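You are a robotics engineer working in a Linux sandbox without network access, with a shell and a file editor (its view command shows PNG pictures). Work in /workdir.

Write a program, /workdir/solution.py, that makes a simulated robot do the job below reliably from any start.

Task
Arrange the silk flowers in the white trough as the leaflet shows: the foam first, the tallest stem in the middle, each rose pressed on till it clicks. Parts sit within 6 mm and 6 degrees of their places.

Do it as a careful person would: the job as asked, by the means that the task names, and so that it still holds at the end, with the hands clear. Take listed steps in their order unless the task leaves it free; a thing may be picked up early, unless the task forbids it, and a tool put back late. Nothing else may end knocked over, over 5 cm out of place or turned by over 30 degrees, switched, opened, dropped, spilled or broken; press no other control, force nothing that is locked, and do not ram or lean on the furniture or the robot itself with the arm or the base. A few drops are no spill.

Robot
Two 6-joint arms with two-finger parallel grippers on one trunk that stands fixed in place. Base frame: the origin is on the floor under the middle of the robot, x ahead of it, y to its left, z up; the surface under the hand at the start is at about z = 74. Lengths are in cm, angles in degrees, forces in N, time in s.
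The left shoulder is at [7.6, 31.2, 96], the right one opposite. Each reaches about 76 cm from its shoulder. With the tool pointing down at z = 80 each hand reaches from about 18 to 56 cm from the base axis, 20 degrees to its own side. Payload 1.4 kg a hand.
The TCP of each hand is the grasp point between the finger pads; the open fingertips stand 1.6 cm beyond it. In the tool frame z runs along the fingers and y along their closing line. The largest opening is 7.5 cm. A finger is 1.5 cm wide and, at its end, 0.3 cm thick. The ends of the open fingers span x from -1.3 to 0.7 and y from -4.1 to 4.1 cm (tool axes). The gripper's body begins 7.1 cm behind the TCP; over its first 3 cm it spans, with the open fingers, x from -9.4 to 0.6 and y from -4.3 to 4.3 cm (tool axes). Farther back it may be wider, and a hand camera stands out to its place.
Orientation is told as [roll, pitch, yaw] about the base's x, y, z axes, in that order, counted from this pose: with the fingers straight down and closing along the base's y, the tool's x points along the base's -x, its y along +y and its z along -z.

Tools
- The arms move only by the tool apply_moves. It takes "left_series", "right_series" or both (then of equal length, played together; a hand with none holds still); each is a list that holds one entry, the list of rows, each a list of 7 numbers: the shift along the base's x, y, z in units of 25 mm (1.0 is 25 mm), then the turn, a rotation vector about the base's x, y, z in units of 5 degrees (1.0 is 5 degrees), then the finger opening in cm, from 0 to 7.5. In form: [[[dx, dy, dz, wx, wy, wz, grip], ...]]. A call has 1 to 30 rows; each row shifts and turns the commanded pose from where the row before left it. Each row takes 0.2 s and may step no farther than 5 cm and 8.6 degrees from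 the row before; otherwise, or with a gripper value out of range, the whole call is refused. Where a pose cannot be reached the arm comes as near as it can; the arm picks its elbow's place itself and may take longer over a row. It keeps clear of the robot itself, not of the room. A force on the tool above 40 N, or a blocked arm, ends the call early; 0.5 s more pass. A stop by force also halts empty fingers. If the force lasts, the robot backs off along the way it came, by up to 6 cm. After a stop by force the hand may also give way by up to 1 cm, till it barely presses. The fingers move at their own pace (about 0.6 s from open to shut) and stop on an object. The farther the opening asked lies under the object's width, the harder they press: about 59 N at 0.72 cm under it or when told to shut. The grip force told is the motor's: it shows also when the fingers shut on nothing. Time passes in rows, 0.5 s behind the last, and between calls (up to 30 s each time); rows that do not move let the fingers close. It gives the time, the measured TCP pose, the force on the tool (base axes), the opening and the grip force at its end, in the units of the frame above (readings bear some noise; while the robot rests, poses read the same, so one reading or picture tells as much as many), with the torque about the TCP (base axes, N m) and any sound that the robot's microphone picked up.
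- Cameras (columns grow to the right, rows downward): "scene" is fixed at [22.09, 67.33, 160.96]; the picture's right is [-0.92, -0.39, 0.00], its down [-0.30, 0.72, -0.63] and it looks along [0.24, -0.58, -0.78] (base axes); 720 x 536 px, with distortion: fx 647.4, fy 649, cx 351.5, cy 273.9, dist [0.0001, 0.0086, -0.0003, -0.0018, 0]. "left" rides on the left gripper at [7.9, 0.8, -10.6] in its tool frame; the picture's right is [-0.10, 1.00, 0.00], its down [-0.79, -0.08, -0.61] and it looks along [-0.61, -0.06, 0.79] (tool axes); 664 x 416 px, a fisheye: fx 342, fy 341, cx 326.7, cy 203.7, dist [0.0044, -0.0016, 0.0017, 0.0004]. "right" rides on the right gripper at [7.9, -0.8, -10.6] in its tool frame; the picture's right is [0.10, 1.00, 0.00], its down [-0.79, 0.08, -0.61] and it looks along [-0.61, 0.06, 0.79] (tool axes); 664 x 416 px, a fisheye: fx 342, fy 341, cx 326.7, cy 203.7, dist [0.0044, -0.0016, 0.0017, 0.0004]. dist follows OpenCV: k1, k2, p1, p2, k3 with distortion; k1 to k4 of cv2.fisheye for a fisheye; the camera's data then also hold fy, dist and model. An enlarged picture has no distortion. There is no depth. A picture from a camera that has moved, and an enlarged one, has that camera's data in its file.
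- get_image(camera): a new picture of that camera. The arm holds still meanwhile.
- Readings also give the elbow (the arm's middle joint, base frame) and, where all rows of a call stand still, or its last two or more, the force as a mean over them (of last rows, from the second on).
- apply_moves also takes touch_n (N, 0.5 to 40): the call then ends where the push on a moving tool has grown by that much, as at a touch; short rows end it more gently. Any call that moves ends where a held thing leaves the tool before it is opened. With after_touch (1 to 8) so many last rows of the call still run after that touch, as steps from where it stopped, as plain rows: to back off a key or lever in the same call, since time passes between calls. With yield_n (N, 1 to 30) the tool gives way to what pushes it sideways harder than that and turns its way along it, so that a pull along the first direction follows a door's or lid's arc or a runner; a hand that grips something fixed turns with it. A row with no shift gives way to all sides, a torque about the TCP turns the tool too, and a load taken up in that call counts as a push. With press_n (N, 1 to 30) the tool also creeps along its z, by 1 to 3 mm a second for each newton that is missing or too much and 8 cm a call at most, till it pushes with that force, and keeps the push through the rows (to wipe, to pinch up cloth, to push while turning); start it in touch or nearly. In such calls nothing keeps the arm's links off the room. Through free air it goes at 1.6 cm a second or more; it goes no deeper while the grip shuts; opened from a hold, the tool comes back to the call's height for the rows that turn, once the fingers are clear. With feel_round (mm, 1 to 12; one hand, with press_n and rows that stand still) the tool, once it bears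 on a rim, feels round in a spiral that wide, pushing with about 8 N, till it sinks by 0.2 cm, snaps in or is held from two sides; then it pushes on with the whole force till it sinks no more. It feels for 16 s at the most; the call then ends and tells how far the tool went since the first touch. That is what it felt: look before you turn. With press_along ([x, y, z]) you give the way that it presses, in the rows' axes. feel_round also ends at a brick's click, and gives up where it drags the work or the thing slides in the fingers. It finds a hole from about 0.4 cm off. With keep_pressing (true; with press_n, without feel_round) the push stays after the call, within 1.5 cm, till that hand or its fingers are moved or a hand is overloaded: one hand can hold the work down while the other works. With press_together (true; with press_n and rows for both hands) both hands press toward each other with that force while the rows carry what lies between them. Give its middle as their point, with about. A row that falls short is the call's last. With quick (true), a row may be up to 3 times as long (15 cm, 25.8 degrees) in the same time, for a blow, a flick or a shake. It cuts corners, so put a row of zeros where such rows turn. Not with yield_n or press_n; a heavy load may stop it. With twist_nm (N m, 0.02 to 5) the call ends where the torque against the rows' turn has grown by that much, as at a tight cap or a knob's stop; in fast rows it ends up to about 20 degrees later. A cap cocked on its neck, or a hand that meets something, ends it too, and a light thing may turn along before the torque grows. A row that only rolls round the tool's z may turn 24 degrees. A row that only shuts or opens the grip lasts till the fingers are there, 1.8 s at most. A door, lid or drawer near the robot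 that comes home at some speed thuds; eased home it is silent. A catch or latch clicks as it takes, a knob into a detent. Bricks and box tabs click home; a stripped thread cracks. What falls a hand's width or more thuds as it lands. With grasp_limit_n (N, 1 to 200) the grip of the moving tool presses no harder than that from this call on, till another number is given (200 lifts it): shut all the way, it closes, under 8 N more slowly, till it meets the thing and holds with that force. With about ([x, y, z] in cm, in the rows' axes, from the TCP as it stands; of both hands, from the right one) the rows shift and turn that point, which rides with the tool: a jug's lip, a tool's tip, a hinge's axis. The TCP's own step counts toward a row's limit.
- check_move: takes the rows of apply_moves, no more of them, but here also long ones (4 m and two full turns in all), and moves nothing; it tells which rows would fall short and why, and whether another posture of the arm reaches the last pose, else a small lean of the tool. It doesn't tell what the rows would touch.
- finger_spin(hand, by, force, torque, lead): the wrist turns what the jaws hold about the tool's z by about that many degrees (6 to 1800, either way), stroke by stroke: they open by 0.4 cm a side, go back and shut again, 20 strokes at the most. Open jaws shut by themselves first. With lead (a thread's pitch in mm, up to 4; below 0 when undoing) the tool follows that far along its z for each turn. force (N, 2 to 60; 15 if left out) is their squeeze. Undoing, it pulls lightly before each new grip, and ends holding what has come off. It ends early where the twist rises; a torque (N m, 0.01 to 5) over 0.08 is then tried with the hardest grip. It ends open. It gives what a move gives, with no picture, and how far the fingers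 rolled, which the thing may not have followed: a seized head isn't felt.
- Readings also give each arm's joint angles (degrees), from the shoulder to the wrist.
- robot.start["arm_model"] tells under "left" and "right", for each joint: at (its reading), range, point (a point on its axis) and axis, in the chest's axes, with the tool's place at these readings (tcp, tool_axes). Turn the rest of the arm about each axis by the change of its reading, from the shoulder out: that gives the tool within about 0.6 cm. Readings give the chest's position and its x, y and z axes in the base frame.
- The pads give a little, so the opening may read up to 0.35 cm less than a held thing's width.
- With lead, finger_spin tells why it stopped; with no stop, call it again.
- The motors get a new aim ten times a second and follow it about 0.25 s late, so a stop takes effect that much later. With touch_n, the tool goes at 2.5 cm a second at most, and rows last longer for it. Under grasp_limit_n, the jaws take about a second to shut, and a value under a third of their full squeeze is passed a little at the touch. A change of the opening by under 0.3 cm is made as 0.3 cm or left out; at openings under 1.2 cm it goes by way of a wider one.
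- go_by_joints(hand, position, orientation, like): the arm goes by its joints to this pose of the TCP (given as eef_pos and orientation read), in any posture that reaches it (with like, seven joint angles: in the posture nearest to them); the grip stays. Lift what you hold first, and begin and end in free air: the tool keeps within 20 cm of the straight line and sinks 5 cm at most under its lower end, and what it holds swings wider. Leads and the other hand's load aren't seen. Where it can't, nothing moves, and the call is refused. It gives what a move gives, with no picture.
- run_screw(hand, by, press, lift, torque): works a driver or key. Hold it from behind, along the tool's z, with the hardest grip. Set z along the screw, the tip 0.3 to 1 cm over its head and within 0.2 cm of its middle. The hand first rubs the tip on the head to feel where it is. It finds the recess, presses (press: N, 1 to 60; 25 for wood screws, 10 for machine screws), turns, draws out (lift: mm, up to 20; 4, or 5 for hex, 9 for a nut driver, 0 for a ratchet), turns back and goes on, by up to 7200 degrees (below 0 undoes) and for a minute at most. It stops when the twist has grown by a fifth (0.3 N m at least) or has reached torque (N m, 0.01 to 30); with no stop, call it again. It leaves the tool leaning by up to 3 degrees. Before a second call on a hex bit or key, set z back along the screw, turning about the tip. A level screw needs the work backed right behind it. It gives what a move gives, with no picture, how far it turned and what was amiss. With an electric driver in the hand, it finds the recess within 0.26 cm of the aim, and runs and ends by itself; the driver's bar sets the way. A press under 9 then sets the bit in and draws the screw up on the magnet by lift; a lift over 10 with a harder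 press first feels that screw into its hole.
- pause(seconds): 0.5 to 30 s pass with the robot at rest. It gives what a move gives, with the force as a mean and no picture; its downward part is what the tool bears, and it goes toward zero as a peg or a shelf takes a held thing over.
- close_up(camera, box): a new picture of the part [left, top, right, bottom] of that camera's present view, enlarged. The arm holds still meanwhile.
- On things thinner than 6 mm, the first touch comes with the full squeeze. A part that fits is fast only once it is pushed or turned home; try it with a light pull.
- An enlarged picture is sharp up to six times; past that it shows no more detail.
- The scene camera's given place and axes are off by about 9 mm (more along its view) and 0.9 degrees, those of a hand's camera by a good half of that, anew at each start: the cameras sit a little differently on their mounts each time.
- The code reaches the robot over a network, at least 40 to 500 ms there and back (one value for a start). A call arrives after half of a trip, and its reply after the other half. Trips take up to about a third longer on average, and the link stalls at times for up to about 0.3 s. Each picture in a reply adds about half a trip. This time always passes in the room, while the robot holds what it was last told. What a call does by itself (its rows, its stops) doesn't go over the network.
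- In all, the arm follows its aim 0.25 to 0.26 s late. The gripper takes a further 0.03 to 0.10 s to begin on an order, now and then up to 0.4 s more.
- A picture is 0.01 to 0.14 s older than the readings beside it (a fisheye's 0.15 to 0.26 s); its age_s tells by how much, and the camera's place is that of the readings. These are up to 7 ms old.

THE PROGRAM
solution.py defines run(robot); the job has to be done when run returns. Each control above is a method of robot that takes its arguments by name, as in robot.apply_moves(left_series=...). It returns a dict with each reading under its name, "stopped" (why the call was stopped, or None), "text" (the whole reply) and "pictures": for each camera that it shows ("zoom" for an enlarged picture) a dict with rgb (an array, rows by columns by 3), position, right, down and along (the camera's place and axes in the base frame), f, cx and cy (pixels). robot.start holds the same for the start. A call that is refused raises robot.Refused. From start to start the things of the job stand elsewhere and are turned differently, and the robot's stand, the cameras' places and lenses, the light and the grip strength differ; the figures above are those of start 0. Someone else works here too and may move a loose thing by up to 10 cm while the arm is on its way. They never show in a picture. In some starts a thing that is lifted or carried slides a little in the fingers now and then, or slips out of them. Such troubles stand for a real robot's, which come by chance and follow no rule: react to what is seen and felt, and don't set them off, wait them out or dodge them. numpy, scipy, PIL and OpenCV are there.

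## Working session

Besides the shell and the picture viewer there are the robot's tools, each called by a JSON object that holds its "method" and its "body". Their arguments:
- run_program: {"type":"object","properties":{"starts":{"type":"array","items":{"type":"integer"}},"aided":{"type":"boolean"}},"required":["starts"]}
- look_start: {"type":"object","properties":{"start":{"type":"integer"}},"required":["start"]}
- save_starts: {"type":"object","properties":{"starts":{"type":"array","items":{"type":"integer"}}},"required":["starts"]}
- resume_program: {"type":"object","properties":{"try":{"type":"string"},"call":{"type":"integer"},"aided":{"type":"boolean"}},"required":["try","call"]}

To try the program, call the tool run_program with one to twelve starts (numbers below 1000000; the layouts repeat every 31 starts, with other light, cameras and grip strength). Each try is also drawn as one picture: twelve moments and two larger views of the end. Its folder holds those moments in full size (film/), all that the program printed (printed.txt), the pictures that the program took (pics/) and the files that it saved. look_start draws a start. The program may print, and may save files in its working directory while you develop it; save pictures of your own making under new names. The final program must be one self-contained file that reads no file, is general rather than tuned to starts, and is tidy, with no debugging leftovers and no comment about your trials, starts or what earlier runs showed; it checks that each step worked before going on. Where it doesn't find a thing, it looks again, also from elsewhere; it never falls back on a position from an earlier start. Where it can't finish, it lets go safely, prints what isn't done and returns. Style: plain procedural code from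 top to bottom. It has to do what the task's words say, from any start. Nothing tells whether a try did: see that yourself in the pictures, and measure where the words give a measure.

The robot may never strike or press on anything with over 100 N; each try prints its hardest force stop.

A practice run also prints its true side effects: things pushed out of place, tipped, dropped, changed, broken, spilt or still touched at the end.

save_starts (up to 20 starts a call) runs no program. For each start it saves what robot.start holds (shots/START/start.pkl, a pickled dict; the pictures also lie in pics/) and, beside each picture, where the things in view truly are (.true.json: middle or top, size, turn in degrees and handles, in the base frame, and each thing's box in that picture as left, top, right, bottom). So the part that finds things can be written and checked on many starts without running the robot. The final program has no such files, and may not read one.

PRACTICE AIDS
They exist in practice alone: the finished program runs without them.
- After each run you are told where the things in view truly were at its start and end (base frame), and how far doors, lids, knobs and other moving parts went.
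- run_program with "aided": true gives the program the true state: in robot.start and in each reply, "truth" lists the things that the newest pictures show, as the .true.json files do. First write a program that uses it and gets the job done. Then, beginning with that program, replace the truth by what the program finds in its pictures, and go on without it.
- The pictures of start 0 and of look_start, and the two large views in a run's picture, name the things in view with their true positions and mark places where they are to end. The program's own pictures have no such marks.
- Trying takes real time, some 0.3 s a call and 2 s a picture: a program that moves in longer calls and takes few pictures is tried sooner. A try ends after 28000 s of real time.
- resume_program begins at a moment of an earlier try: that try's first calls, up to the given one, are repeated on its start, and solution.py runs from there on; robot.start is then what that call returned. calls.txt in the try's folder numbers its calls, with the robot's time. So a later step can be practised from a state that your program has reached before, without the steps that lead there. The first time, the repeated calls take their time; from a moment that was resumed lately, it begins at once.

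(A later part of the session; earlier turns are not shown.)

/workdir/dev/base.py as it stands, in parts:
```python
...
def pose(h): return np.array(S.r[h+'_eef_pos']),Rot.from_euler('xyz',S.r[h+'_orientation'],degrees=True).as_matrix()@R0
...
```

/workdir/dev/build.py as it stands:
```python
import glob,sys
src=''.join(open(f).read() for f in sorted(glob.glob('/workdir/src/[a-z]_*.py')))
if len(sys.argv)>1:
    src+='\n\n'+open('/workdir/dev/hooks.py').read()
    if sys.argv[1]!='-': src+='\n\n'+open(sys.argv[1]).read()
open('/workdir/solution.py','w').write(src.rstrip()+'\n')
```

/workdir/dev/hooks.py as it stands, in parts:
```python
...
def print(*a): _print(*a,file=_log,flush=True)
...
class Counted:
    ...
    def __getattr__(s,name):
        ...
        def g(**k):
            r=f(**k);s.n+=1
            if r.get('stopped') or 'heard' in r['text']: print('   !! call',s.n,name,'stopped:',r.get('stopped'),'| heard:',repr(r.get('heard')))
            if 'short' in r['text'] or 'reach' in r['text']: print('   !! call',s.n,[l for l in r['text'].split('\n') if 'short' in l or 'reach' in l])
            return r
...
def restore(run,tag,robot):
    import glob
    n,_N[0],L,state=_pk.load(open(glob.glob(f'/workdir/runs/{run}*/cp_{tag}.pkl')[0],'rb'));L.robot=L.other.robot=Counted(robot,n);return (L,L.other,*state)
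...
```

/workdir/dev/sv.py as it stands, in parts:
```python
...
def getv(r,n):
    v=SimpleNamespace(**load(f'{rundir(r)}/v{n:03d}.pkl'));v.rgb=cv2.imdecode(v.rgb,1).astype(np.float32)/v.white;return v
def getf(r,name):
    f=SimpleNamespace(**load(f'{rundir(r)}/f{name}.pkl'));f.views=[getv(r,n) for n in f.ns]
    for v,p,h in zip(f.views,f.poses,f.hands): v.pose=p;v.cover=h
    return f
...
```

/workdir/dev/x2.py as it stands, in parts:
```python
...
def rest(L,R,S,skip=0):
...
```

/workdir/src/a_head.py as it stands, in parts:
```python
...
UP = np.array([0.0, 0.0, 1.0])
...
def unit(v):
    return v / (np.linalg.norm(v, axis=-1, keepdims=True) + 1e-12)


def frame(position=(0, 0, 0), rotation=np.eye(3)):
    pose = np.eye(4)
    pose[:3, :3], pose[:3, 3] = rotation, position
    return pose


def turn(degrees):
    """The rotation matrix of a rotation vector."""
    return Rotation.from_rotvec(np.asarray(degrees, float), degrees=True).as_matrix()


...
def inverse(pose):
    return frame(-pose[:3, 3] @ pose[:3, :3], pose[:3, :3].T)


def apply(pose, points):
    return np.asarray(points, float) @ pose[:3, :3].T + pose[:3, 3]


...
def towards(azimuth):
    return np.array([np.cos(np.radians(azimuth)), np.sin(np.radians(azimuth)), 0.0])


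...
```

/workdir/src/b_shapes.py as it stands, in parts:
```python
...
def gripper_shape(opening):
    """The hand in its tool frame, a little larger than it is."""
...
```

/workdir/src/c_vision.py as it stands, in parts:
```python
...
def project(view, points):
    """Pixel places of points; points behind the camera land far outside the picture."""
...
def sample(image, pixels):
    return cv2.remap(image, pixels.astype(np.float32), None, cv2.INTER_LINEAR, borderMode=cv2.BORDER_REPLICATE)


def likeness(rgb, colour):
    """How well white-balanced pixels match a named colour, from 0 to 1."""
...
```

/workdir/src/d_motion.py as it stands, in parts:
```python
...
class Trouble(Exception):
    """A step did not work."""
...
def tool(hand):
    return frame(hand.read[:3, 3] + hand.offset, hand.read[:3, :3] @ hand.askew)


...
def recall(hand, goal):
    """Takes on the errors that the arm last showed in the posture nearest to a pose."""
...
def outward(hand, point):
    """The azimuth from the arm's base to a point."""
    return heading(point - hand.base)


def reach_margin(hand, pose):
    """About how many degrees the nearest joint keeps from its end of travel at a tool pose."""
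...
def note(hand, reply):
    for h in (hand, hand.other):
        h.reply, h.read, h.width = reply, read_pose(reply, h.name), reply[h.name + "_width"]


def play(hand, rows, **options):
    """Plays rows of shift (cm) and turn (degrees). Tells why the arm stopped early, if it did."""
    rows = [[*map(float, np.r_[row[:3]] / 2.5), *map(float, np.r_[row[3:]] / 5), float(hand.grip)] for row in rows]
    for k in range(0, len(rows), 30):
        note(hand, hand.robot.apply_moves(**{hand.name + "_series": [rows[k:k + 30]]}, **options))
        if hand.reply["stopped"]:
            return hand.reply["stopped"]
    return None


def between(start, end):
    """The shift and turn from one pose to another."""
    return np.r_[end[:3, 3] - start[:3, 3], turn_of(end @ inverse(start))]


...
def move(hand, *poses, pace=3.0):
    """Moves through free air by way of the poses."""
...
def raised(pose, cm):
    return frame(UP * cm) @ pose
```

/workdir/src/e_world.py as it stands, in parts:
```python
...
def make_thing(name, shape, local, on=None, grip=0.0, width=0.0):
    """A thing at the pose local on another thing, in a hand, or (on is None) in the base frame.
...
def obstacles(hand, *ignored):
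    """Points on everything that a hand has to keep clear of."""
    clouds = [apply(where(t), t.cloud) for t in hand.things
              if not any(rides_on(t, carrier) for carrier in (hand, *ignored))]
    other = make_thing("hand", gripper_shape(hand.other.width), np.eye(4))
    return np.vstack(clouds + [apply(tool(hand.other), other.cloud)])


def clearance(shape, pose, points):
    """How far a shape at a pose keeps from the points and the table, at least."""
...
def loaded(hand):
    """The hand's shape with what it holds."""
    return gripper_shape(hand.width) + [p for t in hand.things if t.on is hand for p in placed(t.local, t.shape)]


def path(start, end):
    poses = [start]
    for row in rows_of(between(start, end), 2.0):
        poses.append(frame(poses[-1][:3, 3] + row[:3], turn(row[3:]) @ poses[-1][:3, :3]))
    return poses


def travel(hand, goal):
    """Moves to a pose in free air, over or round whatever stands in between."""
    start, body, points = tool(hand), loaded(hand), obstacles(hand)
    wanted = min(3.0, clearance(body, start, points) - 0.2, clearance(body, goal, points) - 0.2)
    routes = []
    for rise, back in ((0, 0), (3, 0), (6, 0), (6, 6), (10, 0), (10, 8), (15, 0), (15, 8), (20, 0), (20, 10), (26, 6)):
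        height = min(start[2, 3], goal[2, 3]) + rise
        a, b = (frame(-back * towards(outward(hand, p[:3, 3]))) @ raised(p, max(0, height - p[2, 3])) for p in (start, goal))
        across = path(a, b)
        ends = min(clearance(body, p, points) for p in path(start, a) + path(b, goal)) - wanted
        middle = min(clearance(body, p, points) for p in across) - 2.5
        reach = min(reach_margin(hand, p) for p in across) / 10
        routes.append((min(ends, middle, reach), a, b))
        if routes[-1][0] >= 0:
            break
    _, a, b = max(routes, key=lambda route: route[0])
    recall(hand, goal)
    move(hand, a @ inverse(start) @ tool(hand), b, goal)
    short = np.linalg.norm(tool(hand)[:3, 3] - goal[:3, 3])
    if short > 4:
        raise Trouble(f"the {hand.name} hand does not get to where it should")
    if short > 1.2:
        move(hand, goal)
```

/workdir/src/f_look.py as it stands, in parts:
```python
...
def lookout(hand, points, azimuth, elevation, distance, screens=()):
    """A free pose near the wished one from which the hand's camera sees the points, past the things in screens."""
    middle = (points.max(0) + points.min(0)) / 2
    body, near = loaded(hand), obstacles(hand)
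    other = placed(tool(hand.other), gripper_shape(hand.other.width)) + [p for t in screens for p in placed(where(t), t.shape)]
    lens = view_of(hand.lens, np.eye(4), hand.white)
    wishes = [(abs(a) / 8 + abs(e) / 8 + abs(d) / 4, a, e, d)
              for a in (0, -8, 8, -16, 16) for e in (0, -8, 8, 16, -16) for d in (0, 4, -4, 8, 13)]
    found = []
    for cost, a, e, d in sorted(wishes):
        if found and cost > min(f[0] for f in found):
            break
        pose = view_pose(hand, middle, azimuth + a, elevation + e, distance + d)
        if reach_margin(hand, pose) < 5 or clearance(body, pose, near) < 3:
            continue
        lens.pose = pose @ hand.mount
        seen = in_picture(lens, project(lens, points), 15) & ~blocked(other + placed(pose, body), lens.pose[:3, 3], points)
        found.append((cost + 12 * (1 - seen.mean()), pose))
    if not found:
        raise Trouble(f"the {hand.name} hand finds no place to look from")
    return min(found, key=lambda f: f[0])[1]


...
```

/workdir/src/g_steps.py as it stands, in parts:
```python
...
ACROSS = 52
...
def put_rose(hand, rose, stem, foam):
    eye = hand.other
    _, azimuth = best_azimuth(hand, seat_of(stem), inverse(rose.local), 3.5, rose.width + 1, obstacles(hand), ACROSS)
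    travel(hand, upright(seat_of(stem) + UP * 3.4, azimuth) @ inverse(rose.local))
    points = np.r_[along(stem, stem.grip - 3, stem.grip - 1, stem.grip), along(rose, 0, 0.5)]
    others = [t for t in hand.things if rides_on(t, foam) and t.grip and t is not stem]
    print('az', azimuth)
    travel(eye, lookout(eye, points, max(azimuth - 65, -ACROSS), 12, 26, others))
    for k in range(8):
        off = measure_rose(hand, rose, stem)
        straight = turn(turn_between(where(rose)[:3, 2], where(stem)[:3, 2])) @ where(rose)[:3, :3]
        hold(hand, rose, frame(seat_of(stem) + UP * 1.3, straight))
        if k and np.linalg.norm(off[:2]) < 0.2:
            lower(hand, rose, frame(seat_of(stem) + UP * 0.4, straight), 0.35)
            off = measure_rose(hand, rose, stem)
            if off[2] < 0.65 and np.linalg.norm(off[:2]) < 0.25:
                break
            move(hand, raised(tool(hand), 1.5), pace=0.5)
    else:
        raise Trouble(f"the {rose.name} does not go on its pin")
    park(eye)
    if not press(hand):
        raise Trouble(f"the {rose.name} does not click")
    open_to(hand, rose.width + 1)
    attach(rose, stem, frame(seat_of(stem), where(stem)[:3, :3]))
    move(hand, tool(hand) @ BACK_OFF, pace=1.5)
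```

{"method": "resume_program", "body": {"try": "026_start10", "call": 479}}

```text
start 10: the program crashed; ended at 790 s after 45 calls; force stops 0; side effects: sf head1 is still touched; picture: runs/027_start10/film.png
truly, at the start (base frame, cm): white trough middle [49.7, 4.1, 76.9], turned -90.0 degrees; foam block middle [36.7, 4.1, 77.3], turned -90.0 degrees; short stem middle [51.0, 40.5, 80.7], turned -94.0 degrees; medium stem middle [56.0, 43.9, 82.5], turned -94.0 degrees; tall stem middle [55.4, 28.8, 84.3], turned -94.0 degrees; medium stem middle [55.9, 36.3, 82.5], turned -94.0 degrees; short stem middle [50.5, 33.0, 80.7], turned -94.0 degrees; leaf sprig middle [46.4, 44.7, 81.8], turned -94.0 degrees; leaf sprig middle [45.4, 29.7, 81.8], turned -94.0 degrees; blue silk rose middle [45.4, -29.3, 77.4], turned -118.0 degrees; white silk rose middle [50.4, -35.9, 77.4], turned -118.0 degrees; pink silk rose middle [48.6, -23.1, 77.4], turned -118.0 degrees; white silk rose middle [56.9, -23.6, 77.4], turned -118.0 degrees; blue silk rose middle [53.6, -29.7, 77.4], turned -118.0 degrees; flower head stand middle [50.1, -27.9, 75.1], turned -118.0 degrees; stem stand middle [51.2, 36.7, 76.1], turned -94.0 degrees
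truly, at the end (base frame, cm): white trough middle [49.7, 4.1, 76.9], turned -90.0 degrees; foam block middle [49.8, 4.0, 78.0], turned -90.0 degrees; short stem middle [49.9, 13.1, 83.1], turned -79.0 degrees; medium stem middle [50.0, 8.7, 84.9], turned -142.0 degrees; tall stem middle [49.8, 4.3, 86.7], turned -118.0 degrees; medium stem middle [49.7, -0.5, 84.9], turned -166.0 degrees; short stem middle [50.0, -5.2, 83.1], turned -44.0 degrees; leaf sprig middle [46.4, 44.7, 81.8], turned -94.0 degrees; leaf sprig middle [45.3, 29.7, 81.8], turned -94.0 degrees; blue silk rose middle [50.2, -5.2, 89.6], turned -58.0 degrees; white silk rose middle [50.3, 8.6, 93.4], turned -103.0 degrees; pink silk rose middle [48.5, -23.1, 77.4], turned -118.0 degrees; white silk rose middle [49.4, -0.4, 93.2], turned -71.0 degrees; blue silk rose middle [50.1, 12.9, 89.6], turned -81.0 degrees; leaflet middle [76.1, 4.1, 87.3], turned -90.0 degrees; stem stand middle [51.2, 36.7, 76.1], turned -94.0 degrees
Traceback (most recent call last):
  File "solution.py", line 1145, in run
    rest(L,R,S,3)
    ~~~~^^^^^^^^^
  File "solution.py", line 1137, in rest
    put_rose(R,roses[r],stems[s],foam)
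    ~~~~~~~~^^^^^^^^^^^^^^^^^^^^^^^^^^
  File "solution.py", line 1068, in put_rose
    park(eye)
    ~~~~^^^^^
  File "solution.py", line 808, in park
    travel(hand, tool_pose(hand.base + (26, 0, 106), 0, 35))
    ~~~~~~^^^^^^^^^^^^^^^^^^^^^^^^^^^^^^^^^^^^^^^^^^^^^^^^^^
  File "solution.py", line 632, in travel
    raise Trouble(f"the {hand.name} hand does not get to where it should")
<run_path>.Trouble: the left hand does not get to where it should
```

```bash
cd /workdir; cat $(ls -d runs/* | tail -1)/log.txt | grep -v 'q 0.[89]\|q 1.0' | cut -c1-230
```

```text
== checkpoint rose4 call 479 t 726.5
plan white rose az -14 here 0.95 there 0.55 tilt 55 az2 0
shut 744.4 [ 50.6  -35.75  78.  ] [-5.5, -57.1, -10.5] F [-1.17, 0.47, 1.18] w 3.63 58.2 off [ 0.37  0.23 -0.83] ask [-2.3  2.3  1.9]  
az -0.01586639189779504
rose off [-0.23 -0.31  4.09] lean [ 0.3 -0.2] yaw -0.1
   fit [94, 95] 3 green q 0.64 [49.97  9.34 92.25] moved [ 0.13 -0.03 -0.03] [ 0.9 -1.2  0. ] 0.7s
rose off [ 0.22 -0.03  1.14] lean [ 1.2 -1.8] yaw 0.0
rose off [-0.   -0.01  1.33] lean [-0.1  0.1] yaw 0.2
lower -0.22 0.22 787.4 [50.06  9.2  94.05] [-3.4, -56.7, 3.4] F [0.6, 0.3, 0.6] w 3.63 58.3 off [ 0.18 -0.33 -0.91] ask [-0.9  2.3  0.9]  
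rose off [ 0.05 -0.    0.1 ] lean [-0.7 -0.2] yaw 0.6
   !! call 524 ['left hand out of reach, approached as far as the arm can: row 1 (row 1: the arm would meet the other arm; short by 1.0 cm and 0.0 degrees)']
```

View /workdir/runs/027_start10/film.png

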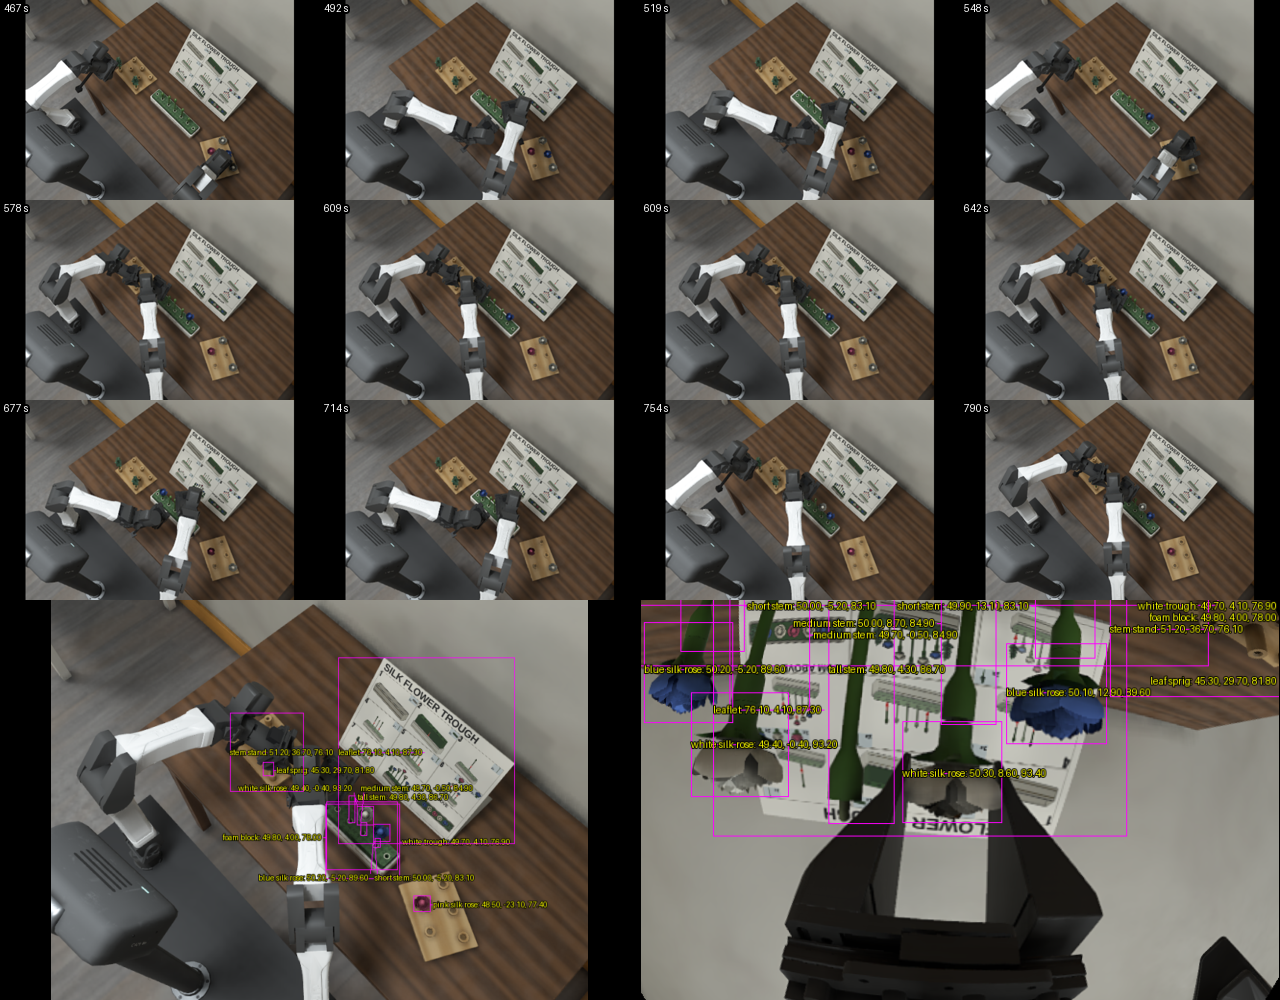

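```bash
cd /workdir; cat > tmp/t3.py <<'E'
exec(open('dev/sv.py').read().split("if __name__")[0])
from scipy.spatial import cKDTree
for run,a,b in (('027',98,99),('026',78,79),('026',88,89),('026',66,67)):
    A,B=getv(run,a),getv(run,b)
    ca,cb=[apply(v.read,make_thing('',gripper_shape(v.width),np.eye(4)).cloud) for v in (A,B)]
    d,i=cKDTree(ca).query(cb);k=d.argmin()
    print(A.hand,B.hand,d[k],apply(inverse(A.read),ca[i[k]]),apply(inverse(B.read),cb[k]),A.read[:3,3],B.read[:3,3],B.joints)
E
python3 tmp/t3.py
cat > dev/x4.py <<'E'
def run(robot):
    def chk(rows):
        r=robot.check_move(left_series=[[[*(np.array(x[:3])/2.5).tolist(),*(np.array(x[3:])/5).tolist(),7.5] for x in rows]]);print(rows,{k:v for k,v in r.items() if k!='text'},r['text'])
    for d in ((0,0,5),(0,0,-5),(-5,0,0),(0,5,0),(0,-5,0),(5,0,0)): chk([(*d,0,0,0)])
    chk([(0,10,0,0,0,0),(0,10,10,0,0,40),(40,0,0,0,0,0)])
E
python3 dev/build.py dev/x4.py
```

```text
right left 1.7487438382914127 [ 0.7   5.42 -7.  ] [-0.6  -1.53  1.75] [49.9   9.49 94.84] [43.26 18.79 98.15] [2.4, 3.4, 0.0, 111.6, 30.1, 45.0, -41.5]
right left 2.770761444667005 [ 0.7   5.45 -7.  ] [-1.29 -1.63  0.96] [48.83 14.   91.46] [42.65 23.66 93.89] [-4.3, 4.7, 0.0, 117.7, 29.0, 45.6, -52.4]
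right left 2.6056364745817686 [ 0.7   5.43 -7.  ] [-1.29 -1.13  0.96] [49.67  0.23 94.75] [38.05  1.06 97.59] [51.6, 6.1, 0.0, 111.7, 16.4, 122.0, 25.6]
right left 3.3452015149420204 [  0.9   5.  -10. ] [-3.46 -1.98 -1.31] [49.87 -4.41 91.06] [37.39 -4.67 94.31] [58.2, 20.6, 0.0, 98.6, 24.0, 129.6, 39.6]
```

{"method": "resume_program", "body": {"try": "027_start10", "call": 523}}

```text
start 10: the program ran to its end; ended at 790 s after 7 calls; force stops 0; side effects: sf head1 is still touched; picture: runs/028_start10/film.png
truly, at the start (base frame, cm): white trough middle [49.7, 4.1, 76.9], turned -90.0 degrees; foam block middle [36.7, 4.1, 77.3], turned -90.0 degrees; short stem middle [51.0, 40.5, 80.7], turned -94.0 degrees; medium stem middle [56.0, 43.9, 82.5], turned -94.0 degrees; tall stem middle [55.4, 28.8, 84.3], turned -94.0 degrees; medium stem middle [55.9, 36.3, 82.5], turned -94.0 degrees; short stem middle [50.5, 33.0, 80.7], turned -94.0 degrees; leaf sprig middle [46.4, 44.7, 81.8], turned -94.0 degrees; leaf sprig middle [45.4, 29.7, 81.8], turned -94.0 degrees; blue silk rose middle [45.4, -29.3, 77.4], turned -118.0 degrees; white silk rose middle [50.4, -35.9, 77.4], turned -118.0 degrees; pink silk rose middle [48.6, -23.1, 77.4], turned -118.0 degrees; white silk rose middle [56.9, -23.6, 77.4], turned -118.0 degrees; blue silk rose middle [53.6, -29.7, 77.4], turned -118.0 degrees; flower head stand middle [50.1, -27.9, 75.1], turned -118.0 degrees; stem stand middle [51.2, 36.7, 76.1], turned -94.0 degrees
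truly, at the end (base frame, cm): white trough middle [49.7, 4.1, 76.9], turned -90.0 degrees; foam block middle [49.8, 4.0, 78.0], turned -90.0 degrees; short stem middle [49.9, 13.1, 83.1], turned -79.0 degrees; medium stem middle [50.0, 8.7, 84.9], turned -142.0 degrees; tall stem middle [49.8, 4.3, 86.7], turned -118.0 degrees; medium stem middle [49.7, -0.5, 84.9], turned -166.0 degrees; short stem middle [50.0, -5.2, 83.1], turned -44.0 degrees; leaf sprig middle [45.3, 29.7, 81.8], turned -94.0 degrees; blue silk rose middle [50.2, -5.2, 89.6], turned -58.0 degrees; white silk rose middle [50.3, 8.6, 93.4], turned -103.0 degrees; pink silk rose middle [48.5, -23.1, 77.4], turned -118.0 degrees; white silk rose middle [49.4, -0.4, 93.2], turned -71.0 degrees; blue silk rose middle [50.1, 12.9, 89.6], turned -81.0 degrees; leaflet middle [76.1, 4.1, 87.3], turned -90.0 degrees; stem stand middle [51.2, 36.7, 76.1], turned -94.0 degrees; flower head stand middle [49.9, -27.9, 75.1], turned -118.0 degrees
```

```bash
cd /workdir; cat $(ls -d runs/* | tail -1)/log.txt | cut -c1-700
```

```text
[(0, 0, 5, 0, 0, 0)] {'stopped': None, 'left hand would fall short': 'row 1 (row 1: the arm would meet the other arm; short by 3.9 cm and 0.0 degrees; no clear posture reaches the last pose from here; it does with the tool turned by [-5.0, 7.0, -12.0] degrees about the base axes)', 'pictures': {}} left hand would fall short: row 1 (row 1: the arm would meet the other arm; short by 3.9 cm and 0.0 degrees; no clear posture reaches the last pose from here; it does with the tool turned by [-5.0, 7.0, -12.0] degrees about the base axes)
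[(0, 0, -5, 0, 0, 0)] {'stopped': None, 'every row is in reach': '', 'pictures': {}} every row is in reach
[(-5, 0, 0, 0, 0, 0)] {'stopped': None, 'every row is in reach': '', 'pictures': {}} every row is in reach
[(0, 5, 0, 0, 0, 0)] {'stopped': None, 'every row is in reach': '', 'pictures': {}} every row is in reach
[(0, -5, 0, 0, 0, 0)] {'stopped': None, 'left hand would fall short': 'row 1 (row 1: the arm would meet the other arm; short by 3.9 cm and 0.0 degrees; no clear posture reaches the last pose from here; it does with the tool turned by [-26.0, -15.0, 1.0] degrees about the base axes)', 'pictures': {}} left hand would fall short: row 1 (row 1: the arm would meet the other arm; short by 3.9 cm and 0.0 degrees; no clear posture reaches the last pose from here; it does with the tool turned by [-26.0, -15.0, 1.0] degrees about the base axes)
[(5, 0, 0, 0, 0, 0)] {'stopped': None, 'every row is in reach': '', 'pictures': {}} every row is in reach
[(0, 10, 0, 0, 0, 0), (0, 10, 10, 0, 0, 40), (40, 0, 0, 0, 0, 0)] {'stopped': None, 'left hand would fall short': "row 3 (row 3: the arm can't take that pose from this posture; short by 19.7 cm and 0.0 degrees; no clear posture reaches the last pose from here)", 'pictures': {}} left hand would fall short: row 3 (row 3: the arm can't take that pose from this posture; short by 19.7 cm and 0.0 degrees; no clear posture reaches the last pose from here)
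```

```bash
cd /workdir; python3 - <<'E'
s=open('src/d_motion.py').read()
s=s.replace('''def play(hand, rows, **options):
    """Plays rows of shift (cm) and turn (degrees). Tells why the arm stopped early, if it did."""
    rows = [[*map(float, np.r_[row[:3]] / 2.5), *map(float, np.r_[row[3:]] / 5), float(hand.grip)] for row in rows]
    for k in range(0, len(rows), 30):
        note(hand, hand.robot.apply_moves(**{hand.name + "_series": [rows[k:k + 30]]}, **options))
''','''def series(hand, rows):
    """Rows of shift (cm) and turn (degrees) in the robot's units."""
    return {hand.name + "_series": [[[*map(float, row / (2.5, 2.5, 2.5, 5, 5, 5)), float(hand.grip)] for row in rows]]}


def in_reach(hand, *poses):
    """Whether the arm can go by way of the poses without meeting its limits or the other arm."""
    rows = [between(a, b) for a, b in zip((tool(hand), *poses), poses)]
    return "fall short" not in hand.robot.check_move(**series(hand, rows))["text"]


def play(hand, rows, **options):
    """Plays rows of shift and turn. Tells why the arm stopped early, if it did."""
    for k in range(0, len(rows), 30):
        note(hand, hand.robot.apply_moves(**series(hand, rows[k:k + 30]), **options))
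''')
open('src/d_motion.py','w').write(s)
s=open('src/e_world.py').read()
a=s.index('def travel')
s=s[:a]+'''def travel(hand, goal):
    """Moves to a pose in free air, over or round whatever stands in between."""
    start, body, points = tool(hand), loaded(hand), obstacles(hand)
    wanted = min(3.0, clearance(body, start, points) - 0.2, clearance(body, goal, points) - 0.2)

    def routes():
        tight = []
        for rise, back in ((0, 0), (3, 0), (0, 6), (6, 0), (6, 6), (10, 0), (10, 8), (15, 0), (15, 8), (20, 0), (20, 10), (26, 6)):
            height = min(start[2, 3], goal[2, 3]) + rise
            a, b = (frame(-back * towards(outward(hand, p[:3, 3]))) @ raised(p, max(0, height - p[2, 3])) for p in (start, goal))
            across = path(a, b)
            ends = min(clearance(body, p, points) for p in path(start, a) + path(b, goal)) - wanted
            middle = min(clearance(body, p, points) for p in across) - 2.5
            merit = min(ends, middle, min(reach_margin(hand, p) for p in across) / 10)
            if merit >= 0:
                yield a, b
            elif merit > -2:
                tight.append((merit, a, b))
        print('   tight routes', [round(t[0], 1) for t in tight])
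        yield from (route[1:] for route in sorted(tight, key=lambda route: -route[0]))

    route = next((route for route in routes() if in_reach(hand, *route, goal)), None)
    if route is None:
        raise Trouble(f"the {hand.name} hand finds no free way")
    recall(hand, goal)
    move(hand, route[0] @ inverse(start) @ tool(hand), route[1], goal)
    short = np.linalg.norm(tool(hand)[:3, 3] - goal[:3, 3])
    if short > 4:
        raise Trouble(f"the {hand.name} hand does not get to where it should")
    if short > 1.2:
        move(hand, goal)


'''
open('src/e_world.py','w').write(s)
s=open('src/f_look.py').read()
s=s.replace("clearance(body, pose, near) < 3:","clearance(body, pose, near) < 4:")
open('src/f_look.py','w').write(s)
s=open('src/g_steps.py').read()
s=s.replace("-ACROSS), 12, 26, others","-ACROSS), 12, 33, others")
open('src/g_steps.py','w').write(s)
s=open('dev/hooks.py').read()
s=s.replace("if 'short' in r['text'] or 'reach' in r['text']:","if 'short' in r['text']:").replace("if 'short' in l or 'reach' in l","if 'short' in l")
s=s.replace("r=f(**k);s.n+=1","r=f(**k);s.n+=1")
open('dev/hooks.py','w').write(s)
E
cat runs/028_start10/calls.txt | tail -3
cp dev/x2.py dev/x4.py; cat >> dev/x4.py <<'E'
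def run(robot):
    L,R,S=restore('026','rose4',robot)
    rest(L,R,S,3)
E
python3 dev/build.py dev/x4.py
```

```text
528 789.2 s check_move
529 789.4 s check_move
530 789.6 s check_move
```

{"method": "resume_program", "body": {"try": "026_start10", "call": 479}}

```text
start 10: the program crashed; ended at 1006 s after 205 calls; force stops 0; side effects: sf sprig0 is still touched; picture: runs/029_start10/film.png
truly, at the start (base frame, cm): white trough middle [49.7, 4.1, 76.9], turned -90.0 degrees; foam block middle [36.7, 4.1, 77.3], turned -90.0 degrees; short stem middle [51.0, 40.5, 80.7], turned -94.0 degrees; medium stem middle [56.0, 43.9, 82.5], turned -94.0 degrees; tall stem middle [55.4, 28.8, 84.3], turned -94.0 degrees; medium stem middle [55.9, 36.3, 82.5], turned -94.0 degrees; short stem middle [50.5, 33.0, 80.7], turned -94.0 degrees; leaf sprig middle [46.4, 44.7, 81.8], turned -94.0 degrees; leaf sprig middle [45.4, 29.7, 81.8], turned -94.0 degrees; blue silk rose middle [45.4, -29.3, 77.4], turned -118.0 degrees; white silk rose middle [50.4, -35.9, 77.4], turned -118.0 degrees; pink silk rose middle [48.6, -23.1, 77.4], turned -118.0 degrees; white silk rose middle [56.9, -23.6, 77.4], turned -118.0 degrees; blue silk rose middle [53.6, -29.7, 77.4], turned -118.0 degrees; flower head stand middle [50.1, -27.9, 75.1], turned -118.0 degrees; stem stand middle [51.2, 36.7, 76.1], turned -94.0 degrees
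truly, at the end (base frame, cm): white trough middle [49.7, 4.1, 76.9], turned -90.0 degrees; foam block middle [49.8, 4.0, 78.0], turned -90.0 degrees; short stem middle [49.7, 13.1, 83.1], turned -80.0 degrees; medium stem middle [49.6, 8.5, 84.9], turned -142.0 degrees; tall stem middle [49.6, 4.3, 86.7], turned -117.0 degrees; medium stem middle [49.6, -0.5, 84.9], turned -165.0 degrees; short stem middle [49.7, -5.1, 83.1], turned -44.0 degrees; leaf sprig middle [50.0, 17.6, 88.7], turned -58.0 degrees; leaf sprig middle [49.7, -9.1, 84.1], turned -150.0 degrees; blue silk rose middle [49.7, -4.8, 89.6], turned -59.0 degrees; white silk rose middle [49.4, 8.4, 93.2], turned -103.0 degrees; pink silk rose middle [49.3, 4.6, 96.8], turned -82.0 degrees; white silk rose middle [49.4, -0.5, 93.2], turned -70.0 degrees; blue silk rose middle [49.6, 12.9, 89.6], turned -81.0 degrees; stem stand middle [51.2, 36.7, 76.1], turned -94.0 degrees; leaflet middle [76.1, 4.1, 87.3], turned -90.0 degrees
Traceback (most recent call last):
  File "solution.py", line 1163, in run
    rest(L,R,S,3)
    ~~~~^^^^^^^^^
  File "solution.py", line 1159, in rest
    take_part(L,stem,apply(foam.local,(hole,0,FOAM_HEIGHT-1.6)));put_stem(L,stem,foam,hole,1.6)
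                                                                 ~~~~~~~~^^^^^^^^^^^^^^^^^^^^^^
  File "solution.py", line 1001, in put_stem
    raise Trouble(f"the {stem.name} is not seen over the foam")
<run_path>.Trouble: the leaf sprig is not seen over the foam
```

```bash
cd /workdir; cat $(ls -d runs/* | tail -1)/log.txt | grep -v 'q 0.[89]\|q 1.0' | cut -c1-230
```

```text
== checkpoint rose4 call 479 t 726.5
plan white rose az -14 here 0.95 there 0.55 tilt 55 az2 0
shut 746.3 [ 50.43 -35.7   77.86] [-5.6, -57.1, -10.6] F [0.27, 0.01, 0.21] w 3.59 57.4 off [ 0.36  0.26 -0.84] ask [-2.3  2.3  1.8]  
az -0.01586639189779504
rose off [ 0.02 -0.05  3.58] lean [-0.4 -0.7] yaw -0.1
   fit [94, 95] 3 green q 0.61 [49.86  9.37 92.32] moved [ 0.08  0.03 -0.04] [ 1.2 -1.  -0. ] 0.6s
rose off [0.11 0.   1.22] lean [ 1.6 -1.4] yaw -0.2
lower -0.30 0.00 778.0 [49.92  9.23 93.92] [-4.4, -56.1, 3.2] F [-0.6, -0.7, 0.8] w 3.59 58.3 off [ 0.18 -0.33 -0.91] ask [-0.9  2.3  0.9]  
rose off [0.04 0.   0.13] lean [ 0.1 -0.4] yaw -0.2
   !! call 528 apply_moves stopped: None | heard: 'snap'
pressed True 7 [-0.12 -0.11 -0.5  -0.51  0.47  0.12] [-0.04  0.01 -0.67 -0.09 -0.31  0.13] 795.9 [49.88  9.25 93.27] [-4.5, -56.5, 3.5] F [-0.99, 0.53, 6.64] w 3.59 58.3 off [ 0.18 -0.33 -0.91] ask [-0.9  2.3  0.9]  
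eased 2 [-0.05  0.04 -0.3  -0.02  0.3   0.2 ] 799.2 [49.87  9.28 93.64] [-4.3, -55.9, 3.4] F [-1.47, -1.11, 0.18] w 3.59 58.2 off [ 0.18 -0.33 -0.91] ask [-0.9  2.3  0.9]  
== checkpoint rose0 call 532 t 802.4
plan pink rose az 9 here 1.50 there 1.31 tilt 45 az2 45
shut 825.1 [ 48.48 -22.85  77.87] [-4.3, -46.8, 12.7] F [0.55, 0.03, 0.15] w 3.66 57.9 off [ 0.   -0.13 -0.67] ask [-2.2  2.   2.1]  
az 45.50857362135717
rose off [ 0.91 -0.32  3.77] lean [ 0.2 -0.2] yaw 45.2
rose off [-0.16  0.05  1.32] lean [-0.3  0.4] yaw 45.3
lower -0.10 0.00 853.7 [49.29  4.75 97.69] [-5.8, -46.5, 50.0] F [0.7, 0.5, -0.7] w 3.66 57.6 off [ 0.02 -0.17 -0.68] ask [-2.6  1.   3.1]  
   fit [104, 105] 3 green q 0.78 [49.84  4.84 94.93] moved [0.06 0.01 0.02] [0.1 0.5 0. ] 0.1s
rose off [ 0.05 -0.01  0.25] lean [-0.3  0.3] yaw 45.3
   !! call 589 apply_moves stopped: None | heard: 'snap'
pressed True 12 [-0.18 -0.14 -0.5  -0.52  0.63  0.02] [-0.02  0.13 -0.73  0.59 -0.23  0.22] 877.1 [49.26  4.88 96.97] [-5.6, -47.1, 50.0] F [-2.8, -1.72, 9.68] w 3.66 58.3 off [ 0.02 -0.17 -0.68] ask [-2.6  1.   3.1]  
eased 4 [ 0.11  0.06 -0.43  0.27 -0.14 -0.03] 883.8 [49.39  4.81 97.27] [-5.8, -46.8, 49.9] F [0.38, 0.64, 1.05] w 3.66 58.1 off [ 0.02 -0.17 -0.68] ask [-2.6  1.   3.1]  
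== checkpoint stem13.2 call 598 t 892.6
plan leaf sprig az -1 here 1.50 there 0.89 tilt 45 az2 -62
shut 908.5 [45.46 29.47 87.29] [0.3, -43.3, -1.1] F [-0.45, -0.12, 0.11] w 1.85 58.1 off [0.01 0.08 0.66] ask [-0.1 -2.  -0.3]  
stem off [ 0.61 -0.09  3.51] [ 0.22  1.84 -0.  ]
stem off [-0.22 -0.2   0.57] [ 0.46 -0.27  0.  ]
stem off [-0.04 -0.06  0.53] [-0.1  -0.27  0.  ]
lower -0.32 0.34 945.8 [49.93 -8.5  91.36] [-3.0, -45.3, -54.0] F [-1.0, 0.1, 0.0] w 1.85 57.9 off [-0.17 -0.07  0.48] ask [-1.8  0.2  1.2]  
in foam [13.16 -0.04  3.07] lean [ 0.  -0.2] yaw 33.5
== checkpoint stem-13.2 call 649 t 957.3
plan leaf sprig az 20 here 1.50 there 0.48 tilt 35 az2 54
shut 978.5 [46.33 44.47 87.26] [-0.5, -33.5, 20.0] F [-0.46, 0.34, 0.31] w 1.81 57.7 off [0.21 0.04 0.56] ask [-0.4 -1.5  0.1]  
   fit [118, 119] 2 stem q 0.65 [50.33 16.52 84.41] moved [-0.76 -1.07  0.09] [-4.   2.3 -0.1] 0.6s
stem off [ 0.77 -1.57  3.12] [ 4.19  2.5  -0.  ]
   fit [120, 121] 2 stem q 0.54 [49.68 18.34 82.09] moved [ 0.02  0.06 -0.08] [ 0.2  1.6 -0. ] 0.7s
```

```bash
cd /workdir; python3 dev/sv.py 029 4 0.5 110 111 114 115 118 119 120 121
```

```text
(no output)
```

View /workdir/tmp/a.png

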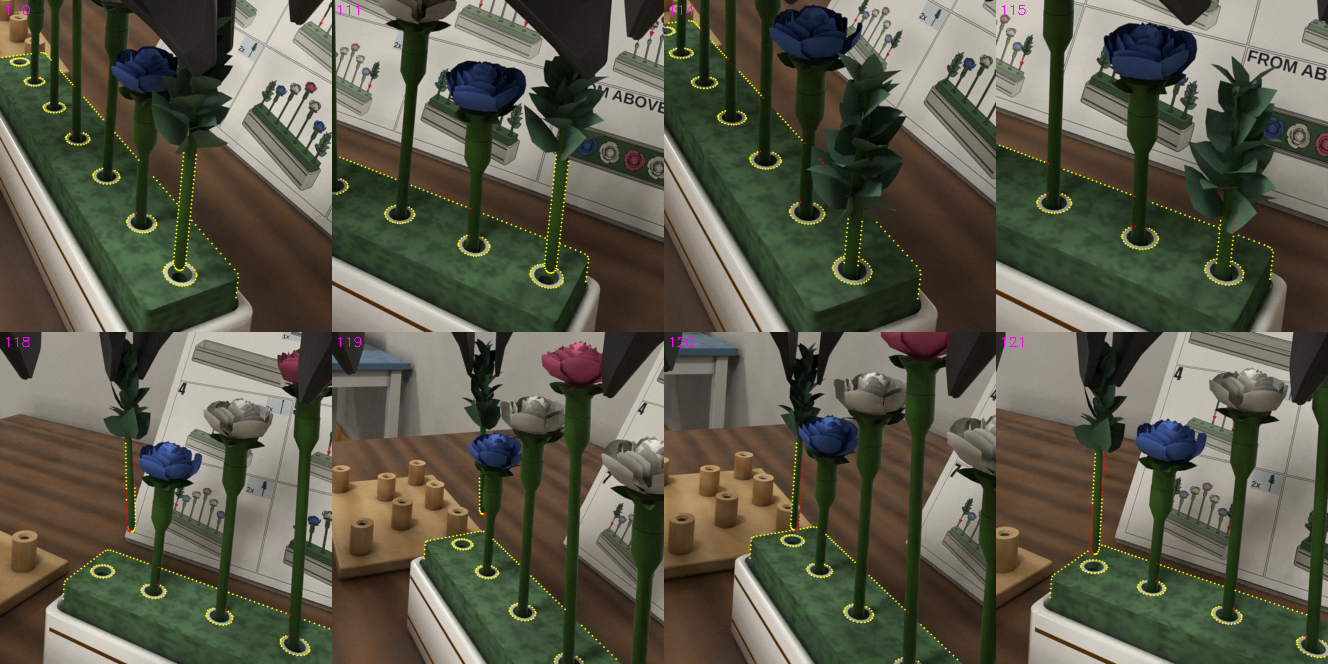

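```bash
cd /workdir; cat > tmp/t3.py <<'E'
exec(open('dev/sv.py').read().split("if __name__")[0])
f=getf('029','121_1')
for v in f.views:
    for z in (1.5,4):
        p=apply(f.pose,(0,0,z));side=unit(np.cross(p-v.pose[:3,3],UP))
        px=project(v,p+np.arange(-.5,.51,.1)[:,None]*side)
        rgb=sample(cv2.blur(v.rgb,(1,5)),px[None])
        print(rgb[0].round().astype(int).tolist());print(likeness(rgb,'green')[0],likeness(rgb,'stem')[0])
E
python3 tmp/t3.py; ls runs/029_start10/f121*
```

```text
[[74, 60, 43], [84, 70, 51], [63, 64, 37], [29, 45, 17], [20, 33, 11], [20, 31, 12], [35, 39, 20], [137, 116, 86], [85, 66, 46], [66, 51, 39], [65, 50, 38]]
[0.   0.   0.   1.   1.   1.   0.31 0.   0.   0.   0.  ] [0.  0.  0.  1.  1.  1.  0.2 0.  0.  0.  0. ]
[[79, 59, 44], [74, 57, 42], [58, 60, 37], [33, 51, 20], [27, 43, 17], [24, 35, 16], [35, 42, 24], [65, 53, 41], [69, 52, 39], [71, 53, 40], [72, 54, 41]]
[0.   0.   0.   1.   1.   1.   0.74 0.   0.   0.   0.  ] [0.   0.   0.   1.   1.   0.82 0.12 0.   0.   0.   0.  ]
[[85, 63, 46], [83, 61, 45], [84, 62, 45], [69, 64, 40], [36, 54, 20], [32, 51, 20], [28, 45, 17], [24, 36, 15], [69, 60, 45], [84, 62, 45], [82, 62, 45]]
[0. 0. 0. 0. 1. 1. 1. 1. 0. 0. 0.] [0. 0. 0. 0. 1. 1. 1. 1. 0. 0. 0.]
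[[70, 54, 41], [68, 52, 40], [64, 55, 39], [44, 61, 27], [39, 59, 24], [35, 54, 22], [30, 47, 19], [40, 41, 25], [66, 51, 39], [67, 52, 40], [68, 51, 40]]
[0. 0. 0. 1. 1. 1. 1. 0. 0. 0. 0.] [0. 0. 0. 1. 1. 1. 1. 0. 0. 0. 0.]
runs/029_start10/f121_0.pkl
runs/029_start10/f121_1.pkl
```

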